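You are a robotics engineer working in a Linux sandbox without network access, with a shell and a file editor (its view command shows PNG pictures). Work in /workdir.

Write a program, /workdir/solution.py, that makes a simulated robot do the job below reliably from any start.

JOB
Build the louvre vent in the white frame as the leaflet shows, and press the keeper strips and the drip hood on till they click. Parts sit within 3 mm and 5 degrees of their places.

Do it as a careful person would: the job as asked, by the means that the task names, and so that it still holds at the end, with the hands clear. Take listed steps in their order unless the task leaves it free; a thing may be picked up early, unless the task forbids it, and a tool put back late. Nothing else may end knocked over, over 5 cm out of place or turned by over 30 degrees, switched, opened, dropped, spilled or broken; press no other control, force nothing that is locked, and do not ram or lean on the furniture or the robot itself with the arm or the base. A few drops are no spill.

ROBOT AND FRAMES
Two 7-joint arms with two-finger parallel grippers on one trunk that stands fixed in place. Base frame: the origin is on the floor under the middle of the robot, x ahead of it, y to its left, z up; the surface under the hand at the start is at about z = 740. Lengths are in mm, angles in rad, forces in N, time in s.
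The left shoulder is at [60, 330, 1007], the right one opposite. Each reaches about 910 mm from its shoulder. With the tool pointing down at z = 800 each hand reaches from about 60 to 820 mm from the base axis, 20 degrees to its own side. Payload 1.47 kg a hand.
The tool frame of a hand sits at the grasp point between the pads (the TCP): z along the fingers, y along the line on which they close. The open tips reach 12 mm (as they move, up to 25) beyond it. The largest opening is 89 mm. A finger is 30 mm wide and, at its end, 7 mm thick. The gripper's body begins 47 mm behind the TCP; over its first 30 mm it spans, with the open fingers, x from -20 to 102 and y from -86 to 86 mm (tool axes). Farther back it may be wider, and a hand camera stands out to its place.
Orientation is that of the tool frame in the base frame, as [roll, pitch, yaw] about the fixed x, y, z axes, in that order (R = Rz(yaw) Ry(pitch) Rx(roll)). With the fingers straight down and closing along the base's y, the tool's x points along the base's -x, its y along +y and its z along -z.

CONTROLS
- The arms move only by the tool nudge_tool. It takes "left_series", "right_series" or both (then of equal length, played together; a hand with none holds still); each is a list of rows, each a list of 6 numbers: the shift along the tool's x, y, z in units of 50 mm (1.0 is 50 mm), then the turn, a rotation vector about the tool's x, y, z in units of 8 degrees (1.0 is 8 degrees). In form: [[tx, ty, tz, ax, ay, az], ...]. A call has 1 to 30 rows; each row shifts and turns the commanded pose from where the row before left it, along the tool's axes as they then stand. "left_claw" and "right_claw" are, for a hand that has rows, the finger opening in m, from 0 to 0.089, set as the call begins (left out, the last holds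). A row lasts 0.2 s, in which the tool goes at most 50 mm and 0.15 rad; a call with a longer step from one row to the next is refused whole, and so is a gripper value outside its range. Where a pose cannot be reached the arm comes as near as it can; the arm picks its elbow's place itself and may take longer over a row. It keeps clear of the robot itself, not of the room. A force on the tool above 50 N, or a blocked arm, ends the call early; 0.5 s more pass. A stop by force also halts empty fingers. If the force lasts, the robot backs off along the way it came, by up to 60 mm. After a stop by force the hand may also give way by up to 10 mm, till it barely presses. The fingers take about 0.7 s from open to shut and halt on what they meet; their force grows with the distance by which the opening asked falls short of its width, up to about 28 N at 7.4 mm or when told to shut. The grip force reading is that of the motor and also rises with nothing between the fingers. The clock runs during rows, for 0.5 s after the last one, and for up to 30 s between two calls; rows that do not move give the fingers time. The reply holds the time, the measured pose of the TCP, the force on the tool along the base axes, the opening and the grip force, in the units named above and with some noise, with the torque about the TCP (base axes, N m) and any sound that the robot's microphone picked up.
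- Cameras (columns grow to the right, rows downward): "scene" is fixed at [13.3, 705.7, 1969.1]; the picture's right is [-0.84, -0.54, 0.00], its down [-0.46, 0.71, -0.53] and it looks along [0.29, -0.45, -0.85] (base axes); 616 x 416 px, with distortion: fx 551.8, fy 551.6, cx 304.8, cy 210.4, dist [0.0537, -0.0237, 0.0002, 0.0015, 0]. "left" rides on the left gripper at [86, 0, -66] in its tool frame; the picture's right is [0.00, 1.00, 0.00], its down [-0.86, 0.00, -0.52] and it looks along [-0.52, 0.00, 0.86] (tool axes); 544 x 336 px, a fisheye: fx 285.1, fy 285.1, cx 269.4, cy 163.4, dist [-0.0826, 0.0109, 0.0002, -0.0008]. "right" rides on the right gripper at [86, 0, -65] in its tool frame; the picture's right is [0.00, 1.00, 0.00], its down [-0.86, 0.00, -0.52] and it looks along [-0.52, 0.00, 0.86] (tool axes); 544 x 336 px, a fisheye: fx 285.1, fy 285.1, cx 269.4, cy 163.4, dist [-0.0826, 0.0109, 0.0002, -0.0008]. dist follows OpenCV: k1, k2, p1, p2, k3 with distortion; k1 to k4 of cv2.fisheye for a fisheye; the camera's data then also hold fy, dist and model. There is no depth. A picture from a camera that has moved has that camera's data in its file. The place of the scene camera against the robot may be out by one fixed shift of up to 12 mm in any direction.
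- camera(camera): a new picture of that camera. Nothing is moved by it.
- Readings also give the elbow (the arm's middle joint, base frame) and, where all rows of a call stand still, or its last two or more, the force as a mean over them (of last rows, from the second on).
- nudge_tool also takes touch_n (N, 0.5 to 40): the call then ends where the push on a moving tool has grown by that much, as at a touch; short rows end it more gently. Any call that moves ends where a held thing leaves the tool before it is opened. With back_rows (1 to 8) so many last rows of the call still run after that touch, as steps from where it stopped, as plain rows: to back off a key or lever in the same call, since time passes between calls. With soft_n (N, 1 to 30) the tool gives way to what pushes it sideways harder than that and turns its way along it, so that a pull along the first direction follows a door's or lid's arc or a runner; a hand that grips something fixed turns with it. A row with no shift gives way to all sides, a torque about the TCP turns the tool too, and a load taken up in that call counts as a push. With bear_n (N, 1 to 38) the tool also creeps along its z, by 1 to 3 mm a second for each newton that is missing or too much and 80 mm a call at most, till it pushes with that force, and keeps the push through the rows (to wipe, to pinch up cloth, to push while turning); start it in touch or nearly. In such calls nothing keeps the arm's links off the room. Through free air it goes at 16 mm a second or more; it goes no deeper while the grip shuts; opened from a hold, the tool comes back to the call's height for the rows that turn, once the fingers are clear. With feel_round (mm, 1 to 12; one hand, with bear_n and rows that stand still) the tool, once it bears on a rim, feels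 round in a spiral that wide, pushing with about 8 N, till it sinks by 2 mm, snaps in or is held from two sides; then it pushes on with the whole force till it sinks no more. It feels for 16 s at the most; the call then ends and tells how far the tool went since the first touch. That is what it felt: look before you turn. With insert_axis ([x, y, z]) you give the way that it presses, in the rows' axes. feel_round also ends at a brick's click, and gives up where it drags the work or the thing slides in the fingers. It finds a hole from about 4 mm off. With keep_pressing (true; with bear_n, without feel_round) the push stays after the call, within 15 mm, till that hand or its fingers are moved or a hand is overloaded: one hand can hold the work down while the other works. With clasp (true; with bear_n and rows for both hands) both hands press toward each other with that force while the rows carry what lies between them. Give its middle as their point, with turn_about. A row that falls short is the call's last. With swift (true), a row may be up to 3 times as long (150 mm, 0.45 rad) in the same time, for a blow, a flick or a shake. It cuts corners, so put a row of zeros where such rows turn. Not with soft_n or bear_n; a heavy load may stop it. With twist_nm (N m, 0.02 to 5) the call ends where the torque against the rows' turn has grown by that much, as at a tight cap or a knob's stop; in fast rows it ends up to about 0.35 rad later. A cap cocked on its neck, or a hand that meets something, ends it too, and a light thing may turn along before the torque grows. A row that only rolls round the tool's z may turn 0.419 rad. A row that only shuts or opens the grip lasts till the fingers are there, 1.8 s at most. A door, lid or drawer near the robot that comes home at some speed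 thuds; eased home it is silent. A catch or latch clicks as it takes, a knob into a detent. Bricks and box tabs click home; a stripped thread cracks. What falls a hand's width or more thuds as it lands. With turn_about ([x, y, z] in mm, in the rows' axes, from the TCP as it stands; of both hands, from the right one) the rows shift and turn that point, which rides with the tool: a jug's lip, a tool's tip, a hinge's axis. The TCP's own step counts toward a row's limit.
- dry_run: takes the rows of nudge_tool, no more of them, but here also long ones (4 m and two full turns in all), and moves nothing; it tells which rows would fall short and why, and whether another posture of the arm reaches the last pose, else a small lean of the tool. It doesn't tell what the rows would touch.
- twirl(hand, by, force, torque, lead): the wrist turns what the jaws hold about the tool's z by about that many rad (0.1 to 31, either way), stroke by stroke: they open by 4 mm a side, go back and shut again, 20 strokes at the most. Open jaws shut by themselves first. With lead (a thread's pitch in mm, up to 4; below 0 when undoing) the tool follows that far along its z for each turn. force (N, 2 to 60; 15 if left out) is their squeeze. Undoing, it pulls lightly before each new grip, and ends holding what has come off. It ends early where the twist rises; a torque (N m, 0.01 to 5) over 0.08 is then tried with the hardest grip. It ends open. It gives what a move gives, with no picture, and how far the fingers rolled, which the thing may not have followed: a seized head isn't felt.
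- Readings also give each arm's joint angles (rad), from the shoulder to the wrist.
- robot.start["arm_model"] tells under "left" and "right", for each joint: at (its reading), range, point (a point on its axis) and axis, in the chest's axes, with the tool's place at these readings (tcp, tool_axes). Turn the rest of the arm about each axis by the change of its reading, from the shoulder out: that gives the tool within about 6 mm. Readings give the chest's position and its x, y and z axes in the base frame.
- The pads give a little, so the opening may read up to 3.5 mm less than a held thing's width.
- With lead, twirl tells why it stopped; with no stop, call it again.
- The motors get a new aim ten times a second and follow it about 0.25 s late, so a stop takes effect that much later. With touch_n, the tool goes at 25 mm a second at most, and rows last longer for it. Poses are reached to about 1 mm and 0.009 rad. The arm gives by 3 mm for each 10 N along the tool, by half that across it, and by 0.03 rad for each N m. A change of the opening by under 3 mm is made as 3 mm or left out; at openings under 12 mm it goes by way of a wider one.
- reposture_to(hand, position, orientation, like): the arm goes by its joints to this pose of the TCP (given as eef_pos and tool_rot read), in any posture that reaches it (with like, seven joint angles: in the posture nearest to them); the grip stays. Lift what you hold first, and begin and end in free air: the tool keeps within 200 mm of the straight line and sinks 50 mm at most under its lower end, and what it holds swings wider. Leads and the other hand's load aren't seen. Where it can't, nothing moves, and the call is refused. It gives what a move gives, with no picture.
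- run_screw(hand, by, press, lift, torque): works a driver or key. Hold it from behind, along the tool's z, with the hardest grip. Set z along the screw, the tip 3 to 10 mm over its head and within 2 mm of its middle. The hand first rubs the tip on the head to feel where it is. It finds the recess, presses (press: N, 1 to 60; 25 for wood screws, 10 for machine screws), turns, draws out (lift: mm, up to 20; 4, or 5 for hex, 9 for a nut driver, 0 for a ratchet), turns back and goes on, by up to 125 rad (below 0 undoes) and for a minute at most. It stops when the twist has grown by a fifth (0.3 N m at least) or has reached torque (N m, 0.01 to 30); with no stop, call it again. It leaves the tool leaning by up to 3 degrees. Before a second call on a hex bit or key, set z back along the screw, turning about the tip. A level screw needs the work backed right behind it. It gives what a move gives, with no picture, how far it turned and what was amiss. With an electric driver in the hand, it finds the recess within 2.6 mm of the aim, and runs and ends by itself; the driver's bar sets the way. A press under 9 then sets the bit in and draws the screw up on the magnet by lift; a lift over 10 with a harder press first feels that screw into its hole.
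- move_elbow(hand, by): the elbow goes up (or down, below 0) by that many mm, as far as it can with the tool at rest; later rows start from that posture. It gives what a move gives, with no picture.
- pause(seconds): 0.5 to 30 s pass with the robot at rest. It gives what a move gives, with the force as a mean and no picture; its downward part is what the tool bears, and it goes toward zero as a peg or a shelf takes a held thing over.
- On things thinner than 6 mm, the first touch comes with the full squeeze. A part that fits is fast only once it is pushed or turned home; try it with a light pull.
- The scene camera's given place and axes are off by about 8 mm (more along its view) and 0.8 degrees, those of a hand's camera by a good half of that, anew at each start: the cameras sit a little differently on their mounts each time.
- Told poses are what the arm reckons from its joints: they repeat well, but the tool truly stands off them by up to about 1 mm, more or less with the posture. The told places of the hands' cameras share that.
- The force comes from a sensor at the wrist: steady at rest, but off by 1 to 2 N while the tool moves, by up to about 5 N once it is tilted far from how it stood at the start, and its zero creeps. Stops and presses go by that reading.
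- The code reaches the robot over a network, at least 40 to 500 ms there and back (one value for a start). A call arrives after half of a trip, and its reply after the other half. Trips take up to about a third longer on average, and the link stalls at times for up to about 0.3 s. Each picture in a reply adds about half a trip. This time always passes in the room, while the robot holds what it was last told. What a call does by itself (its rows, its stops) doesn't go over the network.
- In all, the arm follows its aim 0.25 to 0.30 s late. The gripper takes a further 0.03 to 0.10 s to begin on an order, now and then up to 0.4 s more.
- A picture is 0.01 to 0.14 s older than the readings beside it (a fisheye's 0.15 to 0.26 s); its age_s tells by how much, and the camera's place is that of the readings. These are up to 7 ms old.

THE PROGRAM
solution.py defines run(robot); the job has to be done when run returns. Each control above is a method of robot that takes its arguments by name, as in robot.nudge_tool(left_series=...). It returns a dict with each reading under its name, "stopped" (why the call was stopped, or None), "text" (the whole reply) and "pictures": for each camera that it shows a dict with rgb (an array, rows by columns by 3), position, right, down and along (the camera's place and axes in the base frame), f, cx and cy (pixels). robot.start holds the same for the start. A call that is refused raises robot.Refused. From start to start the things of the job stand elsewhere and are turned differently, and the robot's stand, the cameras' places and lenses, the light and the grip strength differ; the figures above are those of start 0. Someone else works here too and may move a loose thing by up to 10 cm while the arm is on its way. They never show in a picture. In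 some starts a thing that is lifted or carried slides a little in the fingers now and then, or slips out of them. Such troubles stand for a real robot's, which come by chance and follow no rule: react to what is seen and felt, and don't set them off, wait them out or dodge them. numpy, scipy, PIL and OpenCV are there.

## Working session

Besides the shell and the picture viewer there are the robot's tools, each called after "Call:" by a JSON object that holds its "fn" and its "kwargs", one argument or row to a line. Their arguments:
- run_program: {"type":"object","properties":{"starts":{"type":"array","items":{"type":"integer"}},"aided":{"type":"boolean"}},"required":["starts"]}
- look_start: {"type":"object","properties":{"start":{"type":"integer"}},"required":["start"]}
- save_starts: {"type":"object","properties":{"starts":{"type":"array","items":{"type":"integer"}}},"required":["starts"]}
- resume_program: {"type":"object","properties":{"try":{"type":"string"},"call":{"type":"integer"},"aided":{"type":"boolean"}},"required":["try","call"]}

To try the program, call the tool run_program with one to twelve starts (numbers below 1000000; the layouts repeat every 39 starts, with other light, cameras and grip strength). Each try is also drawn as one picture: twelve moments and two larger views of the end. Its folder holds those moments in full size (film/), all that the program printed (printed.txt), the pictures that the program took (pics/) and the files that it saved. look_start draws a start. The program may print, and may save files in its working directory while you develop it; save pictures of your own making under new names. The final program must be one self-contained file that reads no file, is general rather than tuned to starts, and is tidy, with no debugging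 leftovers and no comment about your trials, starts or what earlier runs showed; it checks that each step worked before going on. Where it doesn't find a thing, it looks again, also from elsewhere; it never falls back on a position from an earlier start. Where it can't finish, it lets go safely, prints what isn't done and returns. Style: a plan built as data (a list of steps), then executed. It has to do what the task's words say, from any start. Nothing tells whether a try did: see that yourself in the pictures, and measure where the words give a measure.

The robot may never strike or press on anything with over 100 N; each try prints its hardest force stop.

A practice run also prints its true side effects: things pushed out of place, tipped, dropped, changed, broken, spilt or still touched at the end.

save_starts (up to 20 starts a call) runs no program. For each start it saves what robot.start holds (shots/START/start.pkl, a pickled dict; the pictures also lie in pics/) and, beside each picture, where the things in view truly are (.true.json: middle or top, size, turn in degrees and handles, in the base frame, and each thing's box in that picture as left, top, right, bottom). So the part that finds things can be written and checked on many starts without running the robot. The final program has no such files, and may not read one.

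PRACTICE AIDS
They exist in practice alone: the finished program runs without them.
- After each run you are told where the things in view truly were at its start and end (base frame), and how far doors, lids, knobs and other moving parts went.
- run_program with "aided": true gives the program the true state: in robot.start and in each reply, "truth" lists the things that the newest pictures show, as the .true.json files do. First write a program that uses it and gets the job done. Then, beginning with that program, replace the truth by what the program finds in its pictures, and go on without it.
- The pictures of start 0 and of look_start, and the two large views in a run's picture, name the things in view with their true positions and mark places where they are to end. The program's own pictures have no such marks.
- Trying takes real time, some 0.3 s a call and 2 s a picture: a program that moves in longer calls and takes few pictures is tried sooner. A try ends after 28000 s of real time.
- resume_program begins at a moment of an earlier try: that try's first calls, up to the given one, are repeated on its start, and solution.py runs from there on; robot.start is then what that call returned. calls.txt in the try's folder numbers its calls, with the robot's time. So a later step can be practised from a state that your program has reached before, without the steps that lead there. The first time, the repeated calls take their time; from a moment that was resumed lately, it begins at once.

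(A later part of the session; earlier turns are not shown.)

```bash
cd /workdir; cat mk.sh; wc -l src/*.py; ls dev; ls runs | tail -30; grep -h "SLIDE\|LOST\|OFF" runs/044_start*/log.txt
```

```text
#!/bin/bash
cd /workdir; cat src/*.py > solution.py; for f in "$@"; do cat dev/$f.py >> solution.py; done; python3 -m py_compile solution.py && wc -l solution.py
  213 src/a_geometry.py
  217 src/b_vision.py
  149 src/c_find.py
  219 src/d_robot.py
  110 src/e_plan.py
  170 src/f_bench.py
  378 src/g_job.py
 1456 total
all0.py
arm0.py
crop.py
dbg.py
e1.py
e10.py
e11.py
e12.py
e13.py
e2.py
e3.py
e4.py
e5.py
e6.py
e7.py
e8.py
e9.py
err.py
fit0.py
hood.py
hood2.py
kin0.py
lib0.py
mont.py
only.py
push1.py
pv.py
show.py
slidex.py
valid.py
vis0.py
040_start46
040_start47
040_start51
040_start54
040_start58
040_start66
040_start73
040_start77
040_start80
041_start110
041_start43
041_start51
041_start54
041_start80
042_start110
042_start39
042_start42
042_start43
042_start48
042_start49
042_start50
042_start52
042_start53
042_start57
042_start77
042_start80
043_start43
044_start39
044_start43
044_start50
199 SLIDE 2.5 0 5 h -1.3 F 4 5 [-2. -0. 10.] gap 24.5 12.2 short 30 touch
205 OFF [1.36 7.52 0.31]
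218 SLIDE 2.5 0 5 h -1.4 F 9 11 [-4.  0. 12.] gap 24.1 21.8 short 1 
232 SLIDE 2.5 23.5 5 h -1.3 F 6 5 [-0.  0.  2.] gap 33.7 24.5 short 331 (right hand): the held thing left the to
246 SLIDE 2.5 23.5 5 h -1.2 F 5 7 [-0.  0.  2.] gap 24.5 24.1 short 2 (right hand): the held thing left the to
262 SLIDE 1 0 5 h -1.3 F 2 7 [ 3.  1. 20.] gap 22.8 18.0 short 9 
276 SLIDE 1 0 5 h -0.8 F 4 9 [-0.  0. 10.] gap 24.5 19.7 short 336 touch
282 OFF [0.62 6.59 0.16]
293 SLIDE 1 23.5 5 h -1.1 F 4 7 [0. 0. 1.] gap 24.5 24.8 short 4 (right hand): the held thing left the to
307 SLIDE 1 23.5 5 h -1.0 F 3 6 [1. 1. 4.] gap 24.5 24.8 short 337 touch
313 OFF [ 8.08 -0.16  0.23]
324 SLIDE 0 0 5 h -1.1 F 2 10 [ 2. -0. 10.] gap 22.1 20.7 short 4 
338 SLIDE 0 0 5 h -1.1 F 3 11 [-0. -1.  7.] gap 22.1 18.7 short 338 touch
352 SLIDE 0 23.5 5 h -1.1 F 2 3 [-4. -2. 10.] gap 24.1 23.5 short 4 (right hand): the held thing left the to
366 SLIDE 0 23.5 5 h -1.1 F 3 4 [-1.  0.  3.] gap 24.1 24.5 short 338 (right hand): the force on the tool pass
380 SLIDE 2.5 0 5 h -1.2 F 9 12 [ 1. -2. 13.] gap 24.5 22.4 short 5 
394 SLIDE 2.5 0 5 h -1.0 F 10 10 [-0. -0. 10.] gap 24.5 18.4 short 321 touch
400 OFF [1.6  7.22 0.74]
411 SLIDE 2.5 23.5 5 h -1.2 F 9 11 [-0. -2. 10.] gap 24.5 24.8 short 1 
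425 SLIDE 2.5 23.5 5 h -1.1 F 9 11 [-0.  0.  0.] gap 24.5 33.3 short 342 touch
439 SLIDE 1 0 5 h -1.2 F 3 14 [ 2. -1. 14.] gap 23.1 21.1 short 5 
453 SLIDE 1 0 5 h -1.1 F 4 12 [-2.  1.  8.] gap 23.1 18.0 short 314 touch
459 OFF [0.94 8.26 0.99]
470 SLIDE 1 23.5 5 h -1.0 F 3 7 [1. 1. 3.] gap 24.5 24.8 short 1 
484 SLIDE 1 23.5 5 h -1.1 F 2 5 [1. 0. 2.] gap 24.1 24.5 short 340 touch
498 SLIDE 0 0 5 h -0.8 F 1 8 [3. 3. 9.] gap 22.4 20.4 short 6 
504 OFF [0.97 7.81 0.47]
517 SLIDE 0 0 5 h -1.1 F 3 13 [-4.  0. 11.] gap 22.1 19.7 short 2 
523 OFF [ 0.58  7.69 -0.22]
534 SLIDE 0 23.5 5 h -1.4 F 0 2 [-1.  0.  2.] gap 24.5 24.5 short 340 (right hand): the held thing left the to
540 OFF [-7.56  5.16 -0.13]
233 SLIDE 2.5 0 5 h -1.2 F 6 9 [ 8.  1. 21.] gap 23.7 15.3 short 12 
239 OFF [ 2.05  8.14 -0.03]
250 SLIDE 2.5 0 5 h -0.7 F 7 11 [-3. -0.  7.] gap 23.9 17.6 short 313 (right hand): the force on the tool pass
256 OFF [2.05 7.7  0.44]
267 SLIDE 2.5 23.5 5 h -0.8 F 8 12 [-3.  1.  8.] gap 24.4 23.7 short 2 (right hand): the held thing left the to
281 SLIDE 2.5 23.5 5 h -1.0 F 9 7 [ 1. -0.  0.] gap 24.4 24.8 short 336 (right hand): the force on the tool pass
296 SLIDE 1 0 5 h -1.0 F 3 4 [ 5.  1. 11.] gap 20.0 19.6 short 5 
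312 SLIDE 1 0 5 h -0.6 F 2 5 [-5. -1. 12.] gap 23.9 19.6 short 2 
318 OFF [ 1.32  7.66 -0.21]
329 SLIDE 1 23.5 5 h -0.8 F 2 3 [-3.  2.  8.] gap 24.4 21.6 short 338 (right hand): the held thing left the to
343 SLIDE 1 23.5 5 h -0.9 F 3 4 [-2.  0.  3.] gap 23.9 24.8 short 9 (right hand): the held thing left the to
359 SLIDE 0 0 5 h -1.0 F 0 2 [ 2. -0.  4.] gap 25.2 25.2 short 0 
375 SLIDE 0 0 5 h -0.8 F 3 10 [-4. -0. 11.] gap 22.0 18.3 short 2 
391 SLIDE 0 23.5 5 h -0.7 F 0 2 [2. 0. 4.] gap 24.8 24.8 short 1 
405 SLIDE 0 23.5 5 h -0.9 F 1 3 [-0.  1.  1.] gap 24.4 24.4 short 341 (right hand): the held thing left the to
411 OFF [6.27 0.35 0.08]
422 SLIDE 2.5 0 5 h -0.7 F 9 12 [ 3. -1.  9.] gap 24.4 22.8 short 3 
436 SLIDE 2.5 0 5 h -0.6 F 9 10 [0. 1. 8.] gap 24.4 19.2 short 334 touch
450 SLIDE 2.5 23.5 5 h -1.0 F 9 12 [ 3. -2.  7.] gap 24.4 24.8 short 3 
464 SLIDE 2.5 23.5 5 h -0.9 F 8 9 [-0.  0.  0.] gap 24.4 24.8 short 338 touch
478 SLIDE 1 0 5 h -0.7 F 4 7 [ 2.  1. 17.] gap 23.9 20.4 short 5 
494 SLIDE 1 0 5 h -0.8 F 4 6 [-4.  0.  8.] gap 23.9 21.6 short 1 
500 OFF [ 0.8   7.39 -0.33]
511 SLIDE 1 23.5 5 h -1.0 F 2 5 [-3.  0.  8.] gap 23.9 23.9 short 349 (right hand): the held thing left the to
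525 SLIDE 1 23.5 5 h -0.8 F 2 5 [-2. -0.  5.] gap 24.4 24.8 short 1 
541 SLIDE 0 0 5 h -0.7 F -0 8 [-2.  0. 10.] gap 20.4 12.7 short 38 touch
557 SLIDE 0 0 5 h -0.5 F 0 9 [-3.  0.  7.] gap 22.0 20.9 short 0 
571 SLIDE 0 23.5 5 h -0.8 F 0 12 [-2.  1.  6.] gap 32.8 22.0 short 257  (right hand): the held thing left the t
577 OFF [-19.67   0.65  -0.25]
588 SLIDE 0 23.5 5 h -1.1 F 0 2 [ 0. -0.  0.] gap 24.4 24.8 short 71 (right hand): the held thing left the to
603 SLIDE -0.5 0 5 h -1.0 F -0 8 [ 2.  1. 17.] gap 20.4 18.1 short 7 
609 OFF [0.53 6.32 1.25]
622 SLIDE -0.5 0 5 h -0.9 F -0 9 [-3.  0.  8.] gap 21.6 19.2 short 2 
636 SLIDE -0.5 23.5 5 h -1.0 F 0 6 [0. 0. 3.] gap 32.8 24.8 short 328 (right hand): the held thing left the to
642 OFF [-9.36  0.31 -0.11]
654 SLIDE -0.5 23.5 5 h -1.0 F 0 0 [ 0. -0.  1.] gap 24.8 24.8 short 0 
670 SLIDE 4 0 5 h -1.0 F 7 8 [-4. -0. 16.] gap 23.9 19.6 short 53 touch
684 SLIDE 4 0 5 h -0.6 F 11 14 [-2.  1.  9.] gap 24.4 22.4 short 279 touch
698 SLIDE 4 23.5 5 h -0.7 F 11 14 [ 6.  1. 12.] gap 24.4 24.4 short 5 
712 SLIDE 4 23.5 5 h -0.6 F 13 16 [0. 0. 0.] gap 24.4 33.6 short 339 touch
271 SLIDE 2.5 0 5 h -1.4 F 5 9 [-3.  1. 10.] gap 22.6 13.7 short 22 touch
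286 LOST (310.8 -268.2 740.0|-177.2)
300 SLIDE 2.5 0 5 h -1.2 F 10 11 [-7. -0. 19.] gap 21.1 20.4 short 3 
306 OFF [ 1.38  6.49 -0.69]
320 SLIDE 2.5 23.5 5 h -1.4 F 5 1 [ 3. -2.  7.] gap 24.1 24.8 short 2 
326 OFF [-18.9    0.45  -0.08]
337 SLIDE 2.5 23.5 5 h -1.0 F 9 12 [-0.  0.  1.] gap 24.1 24.1 short 323 (right hand): the force on the tool pass
351 SLIDE 1 0 5 h -1.2 F 3 6 [2. 0. 3.] gap 25.2 25.2 short 2 
367 SLIDE 1 0 5 h -1.2 F 3 11 [-5.  0. 13.] gap 23.3 19.2 short 2 
373 OFF [ 0.98  8.99 -0.21]
384 SLIDE 1 23.5 5 h -1.3 F 4 4 [-2.  0.  7.] gap 24.4 24.4 short 317 (right hand): the held thing left the to
398 SLIDE 1 23.5 5 h -1.1 F 3 5 [-3.  1.  9.] gap 24.1 24.1 short 0 (right hand): the held thing left the to
414 SLIDE 0 0 5 h -1.3 F 0 9 [ 4.  1. 21.] gap 20.0 15.9 short 9 
420 OFF [1.31 8.5  0.06]
433 SLIDE 0 0 5 h -1.2 F 0 10 [-5. -1. 12.] gap 22.6 19.2 short 1 
```

```bash
cd /workdir; cat src/a_geometry.py src/d_robot.py
```

```text
"""Builds the louvre vent: screen, two combs, seven slats, two keeper strips, drip hood.

Lengths are in mm, forces in N and angles in degrees, except for the joints (rad).
A pose is a 4 x 4 matrix. A thing's own axes have x along its length and z up from its foot.
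"""
import contextlib
import copy
import functools
import itertools
import math
import re
from dataclasses import dataclass, replace

import cv2
import numpy as np
from numpy.linalg import inv, norm
from scipy.spatial.distance import cdist
from scipy.spatial.transform import Rotation

TABLE_HEIGHT = 740.0


# ---------------------------------------------------------------- poses

def shift(x=0.0, y=0.0, z=0.0):
    pose = np.eye(4)
    pose[:3, 3] = x, y, z
    return pose


def turn(axis, degrees):
    i, j = {'x': (1, 2), 'y': (2, 0), 'z': (0, 1)}[axis]
    pose = np.eye(4)
    pose[i, i] = pose[j, j] = math.cos(math.radians(degrees))
    pose[j, i] = math.sin(math.radians(degrees))
    pose[i, j] = -pose[j, i]
    return pose


def turn_about(axis, degrees, point):
    return shift(*point) @ turn(axis, degrees) @ inv(shift(*point))


def motion(six):
    """The pose made of a shift and a rotation vector."""
    pose = shift(*six[:3])
    pose[:3, :3] = Rotation.from_rotvec(np.radians(six[3:])).as_matrix()
    return pose


def difference(start, end):
    """The shift and the rotation vector that lead from start to end, in the axes of start."""
    step = inv(start) @ end
    return np.r_[step[:3, 3], np.degrees(Rotation.from_matrix(step[:3, :3]).as_rotvec())]


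def between(start, end, stride, degrees):
    """Poses from start to end, both included, so many mm and degrees apart at the most."""
    way = difference(start, end)
    count = max(1, math.ceil(norm(way[:3]) / stride), math.ceil(norm(way[3:]) / degrees))
    return [start @ motion(way * k / count) for k in range(count + 1)]


def moved(pose, points):
    return points @ pose[:3, :3].T + pose[:3, 3]


def heading(pose):
    return math.degrees(math.atan2(pose[1, 0], pose[0, 0]))


def unit(vectors):
    return vectors / (norm(vectors, axis=-1, keepdims=True) + 1e-12)


DOWN = turn('y', 180)


# ---------------------------------------------------------------- shapes

def prism(outline, axis, low, high):
    """Corners of a convex outline, given in the two other axes, drawn out along an axis."""
    return np.array([np.insert(np.array(outline, float), axis, end, axis=1) for end in (low, high)])


def box(x0, x1, y0, y1, z0, z1):
    return prism([(x0, y0), (x1, y0), (x1, y1), (x0, y1)], 2, z0, z1)


def cut(outline, normal, point):
    """What is left of a convex outline behind the line through the point."""
    kept = []
    for a, b in zip(outline, np.roll(outline, -1, 0)):
        over_a, over_b = (a - point) @ normal, (b - point) @ normal
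        if over_a <= 0:
            kept.append(a)
        if over_a * over_b < 0:
            kept.append(a + (b - a) * over_a / (over_a - over_b))
    return np.array(kept)


class Shape:
    """A union of convex prisms, with points along its edges."""

    def __init__(self, prisms, spacing=5.0, edges_above=-math.inf):
        self.prisms = prisms
        faces = max(len(corners[0]) for corners in prisms) + 2
        planes, points, tangents = [], [], []
        for near, far in prisms:
            axis = unit(far[0] - near[0])
            normals = unit(np.vstack([np.cross(np.roll(near, -1, 0) - near, axis), axis, axis]))
            anchors = np.vstack([near, near[0], far[0]])
            normals *= np.sign(((anchors - (near + far).mean(0) / 2) * normals).sum(1))[:, None]
            planes.append(np.resize(np.c_[normals, (normals * anchors).sum(1)], (faces, 4)))
            starts = np.vstack([near, far, near])
            ends = np.vstack([np.roll(near, -1, 0), np.roll(far, -1, 0), far])
            for start, end in zip(starts, ends):
                length = norm(end - start)
                count = max(1, int(length / spacing)) if length > 2.5 else 0
                for k in range(count):
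                    points.append(start + (end - start) * (k + 0.5) / count)
                    tangents.append((end - start) / length)
        self.normals, self.offsets = np.array(planes)[..., :3], np.array(planes)[..., 3]
        points, tangents = np.array(points), np.array(tangents)
        across = unit(np.cross(tangents, [0.3, 0.5, 0.81]))
        angles = np.linspace(0.01, 6.12, 36)[:, None, None]
        circle = points + 0.1 * (across * np.cos(angles) + np.cross(tangents, across) * np.sin(angles))
        filled = (self.distance(circle) <= 0).mean(0)
        real = (filled < 0.97) & (abs(filled - 0.5) > 0.04) & (points[:, 2] > edges_above)
        first = np.unique(points[real].round(1), axis=0, return_index=True)[1]
        self.points, self.tangents = points[real][first], tangents[real][first]
        self.spacing = spacing
        self.low, self.high = points.min(0), points.max(0)

    def _heights(self, points):
        flat = points @ self.normals.reshape(-1, 3).T
        return flat.reshape(points.shape[:-1] + self.offsets.shape) - self.offsets

    def distance(self, points):
        """A lower bound of each point's distance from the shape; below zero inside it."""
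        return self._heights(points).max(-1).min(-1)

    def hides(self, points, eye):
        """Which of the points the shape hides from the eye."""
        start, end = self._heights(points) + 0.03, self._heights(eye) + 0.03
        crossing = start / np.where(start == end, 1e-9, start - end)
        enters = np.where(start > end, crossing, 0).max(-1)
        leaves = np.where(start <= end, crossing * np.where(start == end, -1, 1), 1).min(-1)
        return (np.maximum(enters, 0) < np.minimum(leaves, 1)).any(-1)


SLOT_LEAN, SLOT_PITCH, FIRST_SLOT, SLOT_COUNT = 35.0, 27.0, -91.7, 7
FLOOR, COMB_HEIGHT, COMB_SEAT, END_WALL, SIDE_WALL = 13.0, 46.9, 88.5, 59.0, 39.0


def frame_shape():
    parts = [box(-135, 135, -122.8, 122.8, 0, 9.5), box(-130.8, -110, -59.7, 59.7, FLOOR, 34.7)]
    for s in (1, -1):
        parts += [box(s * 95.2, s * 127, -114.9, 114.9, 9.5, FLOOR),
                  box(-95.2, 95.2, s * 69.1, s * 114.9, 9.5, FLOOR),
                  box(s * 107.1, s * 110.1, -98, 98, FLOOR, END_WALL),
                  box(-107.1, 107.1, s * 95.1, s * 98, FLOOR, SIDE_WALL)]
    return Shape(parts, 7)


def screen_shape():
    parts = [box(-5, 5, -68, 68, 0, 5), box(-1.5, 1.5, -20, 20, 5, 17), box(-96, 96, -68, 68, 0, 3)]
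    for s in (1, -1):
        parts += [box(s * 96, s * 106, -78, 78, 0, 5), box(-96, 96, s * 68, s * 78, 0, 5)]
    return Shape(parts)


def comb_shape():
    lean = math.radians(SLOT_LEAN - 1)
    across, up = np.array([math.cos(lean), math.sin(lean)]), np.array([-math.sin(lean), math.cos(lean)])
    parts = [box(-106.5, 106.5, -6, 6, 0, 10.5)]
    for k in range(SLOT_COUNT + 1):
        tooth = np.array([(-106.5, 10.5), (106.5, 10.5), (106.5, COMB_HEIGHT), (-106.5, COMB_HEIGHT)])
        for slot, side, depth, flare in ((k - 1, -1, 5, 0.5), (k, 1, 6, 0.35)):
            if 0 <= slot < SLOT_COUNT:
                lip = np.array([FIRST_SLOT + slot * SLOT_PITCH, COMB_HEIGHT]) - side * 1.95 * across
                tooth = cut(tooth, side * across, lip)
                tooth = cut(tooth, side * across * math.cos(flare) + up * math.sin(flare), lip - depth * up)
        parts.append(prism(tooth, 1, -6, 6))
    return Shape(parts)


def hood_shape():
    return Shape([box(-74, 74, -12.5, -2.5, 11, 14.7), box(-74, 74, -12.5, -9.5, 0, 11),
                  box(-74, 74, -5.6, -2.5, 0, 11),
                  prism([(-2.5, 14.7), (12.3, 2.6), (10.9, 1), (-3.9, 13.2)], 0, -74, 74)], 4)


def tip_reach(gap):
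    """How far the finger tips stand out beyond the TCP at this opening."""
    return math.sqrt(55 ** 2 - (gap / 2 - 9.035) ** 2) - 30.04


def open_fingers_shape():
    return Shape([box(-14.4, 15, s * 44.4, s * outer, back, front)
                  for s in (1, -1) for outer, back, front in ((52.5, -6, 10.3), (53.45, -27, -6))], 2)


def hand_prisms(gap):
    """The hand in its tool frame: fingers and links first, then body, plug and camera."""
    tip, half, wide = tip_reach(gap), gap / 2, 50 + 0.4 * gap
    parts = []
    for s in (1, -1):
        link = [(s * half, tip - 43), (s * (half + 21), tip - 43), (s * wide, -42), (s * wide, -52), (s * half, -52)]
        parts += [box(-15, 15, s * half, s * (half + 6.5), tip - 7, tip),
                  box(-15, 15, s * half, s * (half + 12), tip - 43, tip - 7), prism(link, 0, -20, 20)]
    return parts + [box(-22, 35, -55, 55, -150, -47), box(-52, -22, -35, 35, -125, -80),
                    box(35, 102, -25, 25, -110, -50)]


# ---------------------------------------------------------------- arms and hands

UPPER_ARM, FOREARM = np.array([52.5, 0, 293]), np.array([-77.5, 0, 342.5])
WRIST, TOOL_LENGTH = np.array([-76, 0, 97.0]), 149.8
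JOINT_LOW = np.array([-3.054, -2.024, -3.054, 0.76, -3.054, -0.7, -3.054])  # short of folding the hand back
JOINT_HIGH = np.array([3.054, 2.059, 3.054, 3.159, 3.054, 3.106, 3.054])
ROW_UNITS = np.array([50, 50, 50, 8, 8, 8])
WIDE_OPEN = 89


class Trouble(Exception):
    """Something did not go as planned."""


class Jam(Trouble):
    """A part is stuck where it cannot be taken out again."""


def about(axis, angles):
    """Rotation matrices for an array of joint angles."""
    i, j = {'y': (2, 0), 'z': (0, 1)}[axis]
    matrices = np.tile(np.eye(3), np.shape(angles) + (1, 1))
    matrices[..., i, i] = matrices[..., j, j] = np.cos(angles)
    matrices[..., j, i], matrices[..., i, j] = np.sin(angles), -np.sin(angles)
    return matrices


def wrapped(angles):
    return (angles + np.pi) % (2 * np.pi) - np.pi


def camera_at(position, azimuth, tilt):
    """The tool pose that puts the camera at the position, tilted from straight down toward the azimuth."""
    facing = turn('z', azimuth) @ turn('y', CAMERA_TILT - tilt) @ DOWN
    return shift(*position) @ facing @ shift(*-CAMERA_MOUNT[:3, 3])


class Arm:
    """The kinematics of one arm."""

    def __init__(self, side):
        self.side, self.outward = side, 1 if side == 'left' else -1
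        self.shoulder = np.array([60, 330 * self.outward, 1007.0])
        self.signs = np.array([-self.outward, 1] * 4)[:7]

    def chain(self, joints):
        """The tool's pose and the places of elbow and wrist, for one posture or many."""
        angles = (joints * self.signs).T
        upper = about('z', angles[0]) @ about('y', angles[1]) @ about('z', angles[2])
        fore = upper @ about('y', angles[3])
        flange = fore @ about('z', angles[4]) @ about('y', angles[5])
        elbow = self.shoulder + upper @ UPPER_ARM
        wrist = elbow + fore @ FOREARM
        tool = np.tile(np.eye(4), joints.shape[:-1] + (1, 1))
        tool[..., :3, :3] = flange @ about('z', angles[6] + np.pi)
        tool[..., :3, 3] = wrist + flange @ (WRIST + [0, 0, TOOL_LENGTH])
        return tool, elbow, wrist

    def postures(self, tool):
        """Joint angles that give the tool this pose, for a close series of angles of the last joint."""
        q7 = np.linspace(-3.05, 3.05, 240)
        flange = tool[:3, :3] @ about('z', -q7 - np.pi)
        reach = tool[:3, 3] - flange @ (WRIST + [0, 0, TOOL_LENGTH]) - self.shoulder
        bend = ((reach ** 2).sum(1) - UPPER_ARM @ UPPER_ARM - FOREARM @ FOREARM) / (2 * norm(UPPER_ARM) * norm(FOREARM))
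        q4 = math.atan2(*UPPER_ARM[::2]) - math.atan2(*FOREARM[::2]) + np.arccos(np.clip(bend, -1, 1))
        in_forearm, in_flange = about('y', -q4) @ UPPER_ARM + FOREARM, np.einsum('nji,nj->ni', flange, reach)
        sine = -in_flange[:, 1] / in_forearm[:, 0]
        fits = (abs(bend) < 1) & (abs(sine) < 1)
        q4, q7, flange, in_forearm, in_flange, sine = (v[fits] for v in (q4, q7, flange, in_forearm, in_flange, sine))
        found = []
        for q5 in (np.arcsin(sine), wrapped(np.pi - np.arcsin(sine))):
            q6 = wrapped(np.arctan2(np.cos(q5) * in_forearm[:, 0], in_forearm[:, 2])
                         - np.arctan2(in_flange[:, 0], in_flange[:, 2]))
            upper = flange @ about('y', -q6) @ about('z', -q5) @ about('y', -q4)
            for s in (1, -1):
                q1, q2 = np.arctan2(s * upper[:, 1, 2], s * upper[:, 0, 2]), s * np.arccos(upper[:, 2, 2].clip(-1, 1))
                found.append(np.c_[q1, q2, np.arctan2(s * upper[:, 2, 1], -s * upper[:, 2, 0]), q4, q5, q6, q7])
        joints = np.vstack(found) * self.signs
        return joints[((joints > JOINT_LOW) & (joints < JOINT_HIGH)).all(1)]

    def strain(self, joints):
        """How awkward postures are: near the joints' limits, twisted, or with a low elbow."""
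        margin = np.minimum(joints - JOINT_LOW, JOINT_HIGH - joints)
        sag = np.maximum(0, 1200 - self.chain(joints)[1][..., 2]) / 150
        return np.maximum(0, 0.5 - margin) ** 2 @ [20, 20, 20, 10, 20, 20, 20] + sag ** 2 \
            + joints ** 2 @ [0.1, 0, 0.3, 0, 0.3, 0, 0]

    def effort(self, *tools):
        """The least strain with which the hardest of the poses can be held; infinite if it is out of reach."""
        return max(self.strain(self.postures(tool)).min(initial=math.inf) for tool in tools)

    def follow(self, tools):
        """The postures for the first pose, and for each the mean cost of going on through the others."""
        options = self.postures(tools[-1])
        costs = self.strain(options)
        for tool in reversed(tools[:-1]):
            earlier = self.postures(tool)
            onward = costs + 4 * cdist(earlier, options, 'sqeuclidean')
            options, costs = earlier, self.strain(earlier) + onward.min(1, initial=math.inf)
        return options, costs / len(tools)

    def ranked_postures(self, tools, near):
        """Yields a few unlike postures for the first pose from which the others follow smoothly, best first."""
        options, costs = self.follow(tools)
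        costs = costs + 0.2 * ((options - near) ** 2).sum(1)
        for _ in range(5):
            if costs.min(initial=math.inf) < math.inf:
                best = options[costs.argmin()]
                yield best
                costs[abs(options - best).max(1) < 0.7] = math.inf


class Hand(Arm):
    """One hand of the robot. It keeps the pose last commanded (aim) and what it holds (load, in tool axes)."""

    def __init__(self, robot, side, readings):
        super().__init__(side)
        self.robot, self.readings = robot, readings
        self.mount, self.offsets, self.calibrated = CAMERA_MOUNT, np.zeros(7), False
        self.aim, self.load, self.clicks = self.pose, None, 0
        resting = self.postures(shift(300, 560 * self.outward, 1080) @ turn('z', -40 * self.outward) @ DOWN)
        self.rest = resting[self.strain(resting).argmin()]

    def reading(self, name):
        return np.array(self.readings[f'{self.side}_{name}'], float)

    @property
    def leverage(self):
        """How the tool shifts and turns, in its own axes, for a degree of each joint."""
        tool, *others = self.chain(self.joints + np.radians(np.eye(8, 7, -1) / 100))[0]
        return 100 * np.array([difference(tool, other) for other in others])

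    @property
    def pose(self):
        """The tool's pose as told, put right for the offsets of the joints."""
        told = shift(*self.reading('eef_pos'))
        told[:3, :3] = Rotation.from_euler('xyz', self.reading('tool_rot')).as_matrix()
        return told @ motion(self.offsets @ self.leverage)

    @property
    def joints(self):
        return self.reading('joint angles')

    @property
    def gap(self):
        return float(self.reading('finger_gap'))

    def call(self, control, **arguments):
        """Works a control of the robot; gives the reason why it stopped early, or an empty text."""
        reply = getattr(self.robot, control)(**arguments)
        self.readings.update(reply)
        self.clicks += bool(re.search(r'heard.*(snap|click)', reply['text']))
        return reply['stopped'] or ''

    def give_up(self, reason):
        self.aim = self.pose
        raise Trouble(f'the {self.side} hand was stopped: {reason}')

    def move(self, goal, stride=40.0, touch=None, opening=None, still=0):
        """Goes straight to the goal, by stride mm a row; tells whether a touch of so many N ended the move."""
        start, way = self.aim, difference(self.aim, goal)
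        poses = between(start, goal, stride, 7) + [goal] * still
        rows = [(difference(a, b) / ROW_UNITS).round(6).tolist() for a, b in zip(poses, poses[1:])]
        options = {'touch_n': touch} if touch else {}
        if opening is not None:
            options[f'{self.side}_claw'] = opening / 1000
        for first in range(0, len(rows), 30):
            reason = self.call('nudge_tool', **{f'{self.side}_series': rows[first:first + 30]}, **options)
            if touch and "row's line" in reason:
                done = difference(start, self.pose)[:3] @ way[:3] / (way[:3] @ way[:3])
                self.aim = start @ motion(way * np.clip(done, 0, 1))
                return True
            if reason:
                self.give_up(reason)
        self.aim = goal
        return False

    def correct(self, goal):
        """The aim that brings the tool to the goal, in view of how it now stands off its aim."""
        return goal @ inv(self.pose) @ self.aim

    def grip(self, opening):
        """Sets the opening; should something slip from between the fingers meanwhile, they go on."""
        with contextlib.suppress(Trouble):
            return self.move(self.aim, opening=opening)
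        return self.move(self.aim, opening=opening)

    def swing(self, joints):
        """Goes by the joints to a posture."""
        tool = self.chain(joints)[0]
        reason = self.call('reposture_to', hand=self.side, position=tool[:3, 3].tolist(), like=joints.tolist(),
                           orientation=Rotation.from_matrix(tool[:3, :3]).as_euler('xyz').tolist())
        if reason:
            self.give_up(reason)
        self.aim = tool @ motion(self.offsets @ self.leverage)

    def feel(self):
        """Force and torque (N mm) on the tool at rest, in the base axes."""
        self.call('pause', seconds=0.6)
        return np.array([self.reading('ft_force'), 1000 * self.reading('torque')])

    def bear(self, push, free):
        """Presses with a force, given in the base axes, till that is reached or something clicks, and eases off.

        The arm gives unevenly, so it is steered by how the force differs from its reading in free air.
        """
        start, clicks = self.aim, self.clicks
        for _ in range(14):
            missing = push + self.reading('ft_force') - free
            if self.clicks > clicks or missing @ unit(push) < 3:
                break
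            self.move(shift(*np.clip(0.25 * missing, -6, 6)) @ self.aim, stride=3, still=1)
        self.move(start, stride=6)

    def shoot(self):
        self.call('pause', seconds=0.6)
        return Shot(self, self.robot.camera(camera=self.side)['pictures'][self.side])
```

```bash
cd /workdir; cat src/e_plan.py src/f_bench.py
```

```text
# ---------------------------------------------------------------- grasps and the plan

@functools.cache
def hand_shape(gap):
    return Shape(hand_prisms(gap), 6)


def clearance(shape, pose, things):
    """How near a shape at this pose comes to the nearest of the things, up to 60 mm."""
    points, least = moved(pose, shape.points), 60.0
    for thing in things:
        local, hull = moved(inv(thing.pose), points), thing.kind.hull
        near = ((local > hull.low - least) & (local < hull.high + least)).all(1)
        if near.any():
            least = min(least, hull.distance(local[near]).min(), shape.distance(moved(inv(pose), thing.outline())).min())
    return least


@dataclass(eq=False)
class Grasp:
    tool: np.ndarray      # in the part's axes
    width: float
    opening: float
    closing: float
    cost: float
    upset: np.ndarray     # how the closing fingers turn the part

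    def taking(self, part):
        """The part's pose once the fingers have closed on it."""
        return part.pose @ self.upset


def pinches(width, opening, top, tips, offsets, pitches, yaws=(0, 180), closing=0):
    """Grasps across a part, with the lowest corner of the fingers at one of the heights in tips.

    Offsets shift the pinched patch from the part's middle and pitches lean the hand, both toward its camera.
    The first of each series is the one preferred.
    """
    for tip, offset, pitch, yaw in itertools.product(tips, offsets, pitches, yaws):
        tool = shift(z=tip + 15 * abs(math.sin(math.radians(pitch)))) @ turn('y', -pitch) @ shift(z=tip_reach(width))
        pad = moved(tool, np.mgrid[-14.5:15, 0:1, 0.5:40].reshape(3, -1).T - [0, 0, tip_reach(width)])
        middle = pad[pad[:, 2] < top, 0].mean()
        cost = 0.3 * abs(tip - tips[0]) + 0.08 * abs(offset) + 0.06 * abs(pitch - pitches[0])
        yield Grasp(turn('z', yaw) @ shift(-offset - middle) @ tool @ DOWN, width, opening, closing, cost, np.eye(4))


def upsetting(grasps, axis, angles, cost, height=0):
    """Grasps that come at a far part askew, and so turn it about an axis at this height."""
    return [replace(grasp, upset=turn_about(axis, angle, (0, 0, height)), cost=grasp.cost + cost + abs(angle) / 10)
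            for grasp in grasps for angle in angles]


GRASPS = {
    SCREEN: [*pinches(3.5, 20, 17, (5.7,), (0,), (0, -15, 15, -30), (90, 270))],
    COMB: [*pinches(12, 24, COMB_HEIGHT, (29,), (0, 27, -27, 54), (0, -15, 15, -30, -45)),
           *upsetting(pinches(12, 28, COMB_HEIGHT, (29,), (0, 27), (0, -15, -30)), 'x', (8, -8, 12, -12), 10, 38)],
    SLAT: [*pinches(3, 12, 38, (19, 24), (0, 20, -20), (0, -15, 15, -30))],
    KEEPER: [*pinches(19, 27, 12.4, (3, 6.5), (0, 25, -25, 50, -50), (0, -15, 15, -30, -45))],
    HOOD: [*pinches(24.8, 32, 6, (-15, -11), (45, -45, 54, -54), (0, -15, 15, -30, -45))],
}
MAKESHIFT = {KEEPER: [*pinches(19, 23.5, 12.4, (6.5,), (90, -90), (0, -15, 15, -30))]}  # to get it out of a tight place
# The hood's sloping lip holds only by its very edge, so on the table it can just be slid; it is lifted by an overhang.
SLIDING = [*pinches(24.8, 34, 3, (1,), (0,), (0, -15, -30, -45), closing=21.5)]
TURNING = upsetting(pinches(20, 52, 8, (1,), (0,), (-45,), closing=12), 'z', (25, -25, 40, -40), 0)
FINGER_TIPS = [*pinches(0, 0, 1.2, (0,), (0,), (0, -15, 15, -30, 30, -45))]

AS_IT_IS = (np.eye(4),)
EITHER_END = (np.eye(4), turn('z', 180))
LEANING = tuple(turn_about('x', angle, (0, -7.5, 11)) for angle in (0, 4, 8, 12))


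@dataclass
class Step:
    task: str
    kind: Kind
    seat: np.ndarray      # where the part belongs, in the frame's axes
    way: tuple            # heights over the seat: start of the way in, places to feel that it runs free, end
    slack: float          # so far short of the end it may be let go
    top: np.ndarray       # where the finger tips feel for the seated part, in its axes
    variants: tuple = AS_IT_IS  # turns of the part on its way in that do as well
    push: float = 0       # with so many N a part that clicks is pushed while it is still held
    presses: tuple = ()   # places along a part that clicks at which the finger tips press it home
    firmness: float = 0   # and with so many N
    sweep: np.ndarray = None  # the line along which the finger tips meet a raised end of a slat


def slot(k):
    """The seat of the slat in slot k, counted from the red block."""
    mouth = shift(FIRST_SLOT + k * SLOT_PITCH, 0, FLOOR + COMB_HEIGHT)
    return mouth @ turn('y', -SLOT_LEAN) @ turn('z', 90) @ shift(z=-44)


SIDES = (('left', 1), ('right', -1))
UPRIGHT = turn('x', SLOT_LEAN)
PLAN = [
    Step('lay the insect screen into the frame', SCREEN, shift(z=FLOOR), (56, 42, 0), 10,
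         shift(z=17) @ turn('z', 90), EITHER_END),
    *[Step(f'stand a comb along the {side} wall', COMB, shift(0, s * (COMB_SEAT - 0.7), FLOOR), (56, 42, 22, 0), 3.5,
           shift(2, 0, COMB_HEIGHT)) for side, s in SIDES],
    *[Step(f'slide slat {SLOT_COUNT - k} into its slots', SLAT, slot(k), (56, 5), 20,
           shift(z=38), EITHER_END, sweep=shift(0, -4, 49)) for k in range(SLOT_COUNT - 1, 0, -1)],
    Step('start the last slat in its slots by the near wall and let it slide home', SLAT, slot(0), (56, 25.5), 8,
         shift(0, -1.5, 38) @ UPRIGHT @ shift(y=3), EITHER_END, sweep=shift(z=47) @ UPRIGHT @ shift(y=2.5)),
    *[Step(f'press a keeper strip onto the {side} comb', KEEPER, shift(0, s * COMB_SEAT, 56.7), (18, 0), 11,
           shift(z=12.4), EITHER_END, push=22, presses=(0, 70, -70), firmness=32) for side, s in SIDES],
    Step('press the drip hood onto the far wall', HOOD, shift(116.1, 0, 48) @ turn('z', -90), (22, 3), 6.5,
         shift(0, -7.5, 14.7) @ turn('z', 90), LEANING, presses=(0, 45, -45), firmness=38),
]


# ---------------------------------------------------------------- getting about and looking

AIR = 105  # hands travel so high over the table


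def obstacle(*limits):
    shape = Shape([box(*limits)], 20)
    return Kind('obstacle', shape, shape, '', 0, [])


RACKS = {SLAT: obstacle(-62, 62, -15, 15, 0, 20), COMB: obstacle(-58, 58, -20, 20, 0, 20)}
TABLE_TOP, ARM_BASE = obstacle(-2, 900, -900, 900, -40, 0), obstacle(-75, 75, -75, 75, -300, 60)


class Bench:
    """The two hands and what they know of the table."""

    def __init__(self, robot):
        readings = dict(robot.start)
        self.hands = [Hand(robot, side, readings) for side in ('right', 'left')]
        self.table, self.frame, self.top = TABLE_HEIGHT, None, None
        self.fixed, self.loose, self.racks = [], [], {}
        self.bases = [Thing(ARM_BASE, shift(*hand.shoulder)) for hand in self.hands]

    def things(self, but=None):
        return [thing for thing in self.fixed + self.loose if thing is not but]

    def obstacles(self, but):
        return [*self.things(but), *self.racks.values(), *self.bases]

    @staticmethod
    def bodies(gap, load, tool):
        return [(hand_shape(round(gap)), tool)] + ([(load.kind.hull, tool @ load.pose)] if load else [])

    def height(self, gap, load, tool):
        """How far the lowest point of a hand and its load is over the table."""
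        return min(moved(pose, shape.points)[:, 2].min() for shape, pose in self.bodies(gap, load, tool)) - self.table

    def raised(self, gap, load, tool):
        return shift(z=max(0, AIR - self.height(gap, load, tool))) @ tool

    def is_free(self, hand, postures):
        """Whether arm, hand and load stay in free air in all of these postures."""
        for tool, elbow, wrist in zip(*hand.chain(postures)):
            links = np.vstack([np.linspace(elbow, wrist, 5), np.linspace(wrist, (tool @ shift(z=-150))[:3, 3], 3)])
            if self.height(hand.gap, hand.load, tool) < AIR - 22 or links[:, 2].min() < self.table + 140:
                return False
            if any(thing.distance(links).min() < 70 for thing in self.fixed):
                return False
            if any(clearance(*body, self.fixed) < 10 for body in self.bodies(hand.gap, hand.load, tool)):
                return False
        return True

    def routes(self, hand, start, end):
        """Yields the straight swing, then detours that pass higher and nearer to the shoulder."""
        yield [start, end]
        middle = (start + end) / 2
        tool = hand.chain(middle)[0]
        inward = unit((hand.shoulder - tool[:3, 3]) * [1, 1, 0])
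        for up, back in ((60, 0), (60, 80), (140, 80), (140, 170), (220, 220)):
            options = hand.postures(shift(*inward * back) @ shift(z=up) @ self.raised(hand.gap, hand.load, tool))
            if len(options):
                yield [start, options[norm(options - middle, axis=1).argmin()], end]
        yield [start, hand.rest, end]

    def swing_to(self, hand, postures, opening=None):
        """Lifts the hand into free air, sets its opening, and swings it to the first posture to which there is a way."""
        lifted = self.raised(hand.gap, hand.load, hand.aim)
        if lifted[2, 3] > hand.aim[2, 3] + 5:
            hand.move(lifted, stride=25)
        if opening is not None and abs(hand.gap - opening) > 1:
            hand.grip(opening)
        for joints in postures:
            for route in self.routes(hand, hand.joints, joints):
                if self.is_free(hand, np.vstack([np.linspace(a, b, 16)[1:] for a, b in zip(route, route[1:])])):
                    with contextlib.suppress(hand.robot.Refused):
                        for posture in route[1:]:
                            hand.swing(posture)
                        return
        raise Trouble(f'the {hand.side} hand finds no free way')

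    def park(self, but=None):
        for hand in self.hands:
            if hand is not but and abs(hand.joints - hand.rest).max() > 0.2:
                self.swing_to(hand, [hand.rest])

    def travel(self, hand, tools, opening=None):
        """Takes the hand to the first pose, ready for the others; the other hand makes room."""
        self.park(but=hand)
        self.swing_to(hand, hand.ranked_postures(tools, hand.joints), opening)

    def viewpoints(self, hand, point, distance, tilts):
        """Yields strain and tool pose for the ways in which the hand's camera can look at a point."""
        for azimuth, tilt in itertools.product(range(-180, 180, 30), tilts):
            back = (turn('z', azimuth) @ turn('y', -tilt))[:3, 2]
            tool = camera_at(point + distance * back, azimuth, tilt + 6)
            strain = hand.effort(tool)
            if strain < 6 and self.height(WIDE_OPEN, None, tool) > AIR \
                    and clearance(hand_shape(WIDE_OPEN), tool, self.fixed) > 35:
                yield strain + norm(difference(hand.aim, tool)[3:]) / 300, tool

    def look(self, point, count=1, distance=280, tilts=(5, 20, 35), hands=None):
        """Pictures of a point from up to so many sides, taken by the hand that gets there more easily."""
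        choices = [(hand, list(self.viewpoints(hand, point, distance, tilts))) for hand in hands or self.hands]
        hand, views = max(choices, key=lambda choice: sum(1 / (1 + strain) for strain, _ in choice[1]))
        chosen = []
        while views and len(chosen) < count:
            scores = [min([norm(difference(tool, other)[3:]) for other in chosen], default=0) / 20 - strain
                      for strain, tool in views]
            chosen.append(views.pop(np.argmax(scores))[1])
        return self.pictures(hand, sorted(chosen, key=heading))

    def pictures(self, hand, tools):
        shots = []
        for tool in tools:
            with contextlib.suppress(Trouble):
                self.travel(hand, [tool], WIDE_OPEN)
                shots.append(hand.shoot())
        return shots

    def sweep(self, x):
        """Pictures of the whole table from higher up than anything on it."""
        views = ((400, -15, 15), (140, 0, 15), (140, 0, 42), (300, -15, 42))
        return [shot for hand in self.hands for shot in self.pictures(
            hand, [camera_at((x, y * hand.outward, 1150), azimuth * hand.outward, tilt) for y, azimuth, tilt in views])]

    def find_frame(self):
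        """Finds the frame and calibrates both arms and their cameras on it, keeping off whatever stands behind it."""
        shots = []
        for x in (430, 500, 360):
            shots += self.sweep(x)
            for frame in search(FRAME, 1, shots, (300, 850, -350, 400), self.table, [])[:1]:
                self.fixed = [frame, Thing(LEAFLET, frame.pose @ shift(140) @ turn('z', -90))]
                for hand in self.hands:
                    shots += self.look(frame.pose[:3, 3] + [0, 0, 30], 6, 290, (5, 20, 35, 50), [hand])
                pose = calibrate(self.hands, shots, FRAME.shape, frame.pose)
                if pose is not None:
                    frame.pose, self.frame, self.table = pose, frame, pose[2, 3]
                    return shots
        raise Trouble('the frame is not to be found')

    def scan(self, count=1, distance=330):
        """Pictures of the table all round the frame."""
        spots = ((-40, -300), (250, -300), (250, 0), (250, 300), (-40, 280), (-130, 0))
        return [shot for x, y in spots for shot in self.look(self.frame.pose[:3, 3] + [x, y, 0], count, distance)]

    def table_area(self):
        return self.top.pose[0, 3] - 70, 1080, -640, 700

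    def survey(self, kinds):
        """Finds the frame, the leaflet, the table's edge and so many parts of each kind."""
        shots = self.find_frame()
        for leaflet in search(LEAFLET, 1, shots, (self.frame.pose[0, 3], 1080, -640, 700), self.table, [self.frame])[:1]:
            self.fixed = [self.frame, leaflet]
        shots += self.scan()
        self.top = Thing(TABLE_TOP, table_edge(shots, self.frame.pose))
        for kind, count in kinds.items():
            self.loose += search(kind, count, shots, self.table_area(), self.table, self.things())[:count]
        self.racks = {part: Thing(RACKS[part.kind], part.pose @ shift(z=self.table - part.pose[2, 3]))
                      for part in self.loose if part.pose[2, 3] > self.table + 2}

    def find_again(self, kind, last_seen):
        """Looks for a part round the place where it was last seen, then all over the table."""
        if last_seen is not None:
            x, y = last_seen[:2]
            yield from search(kind, 1, self.look(last_seen, 3), (x - 230, x + 230, y - 230, y + 230),
                              self.table, self.things())[:1]
        yield from search(kind, 2, self.scan(2, 300), self.table_area(), self.table, self.things())[:2]
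```

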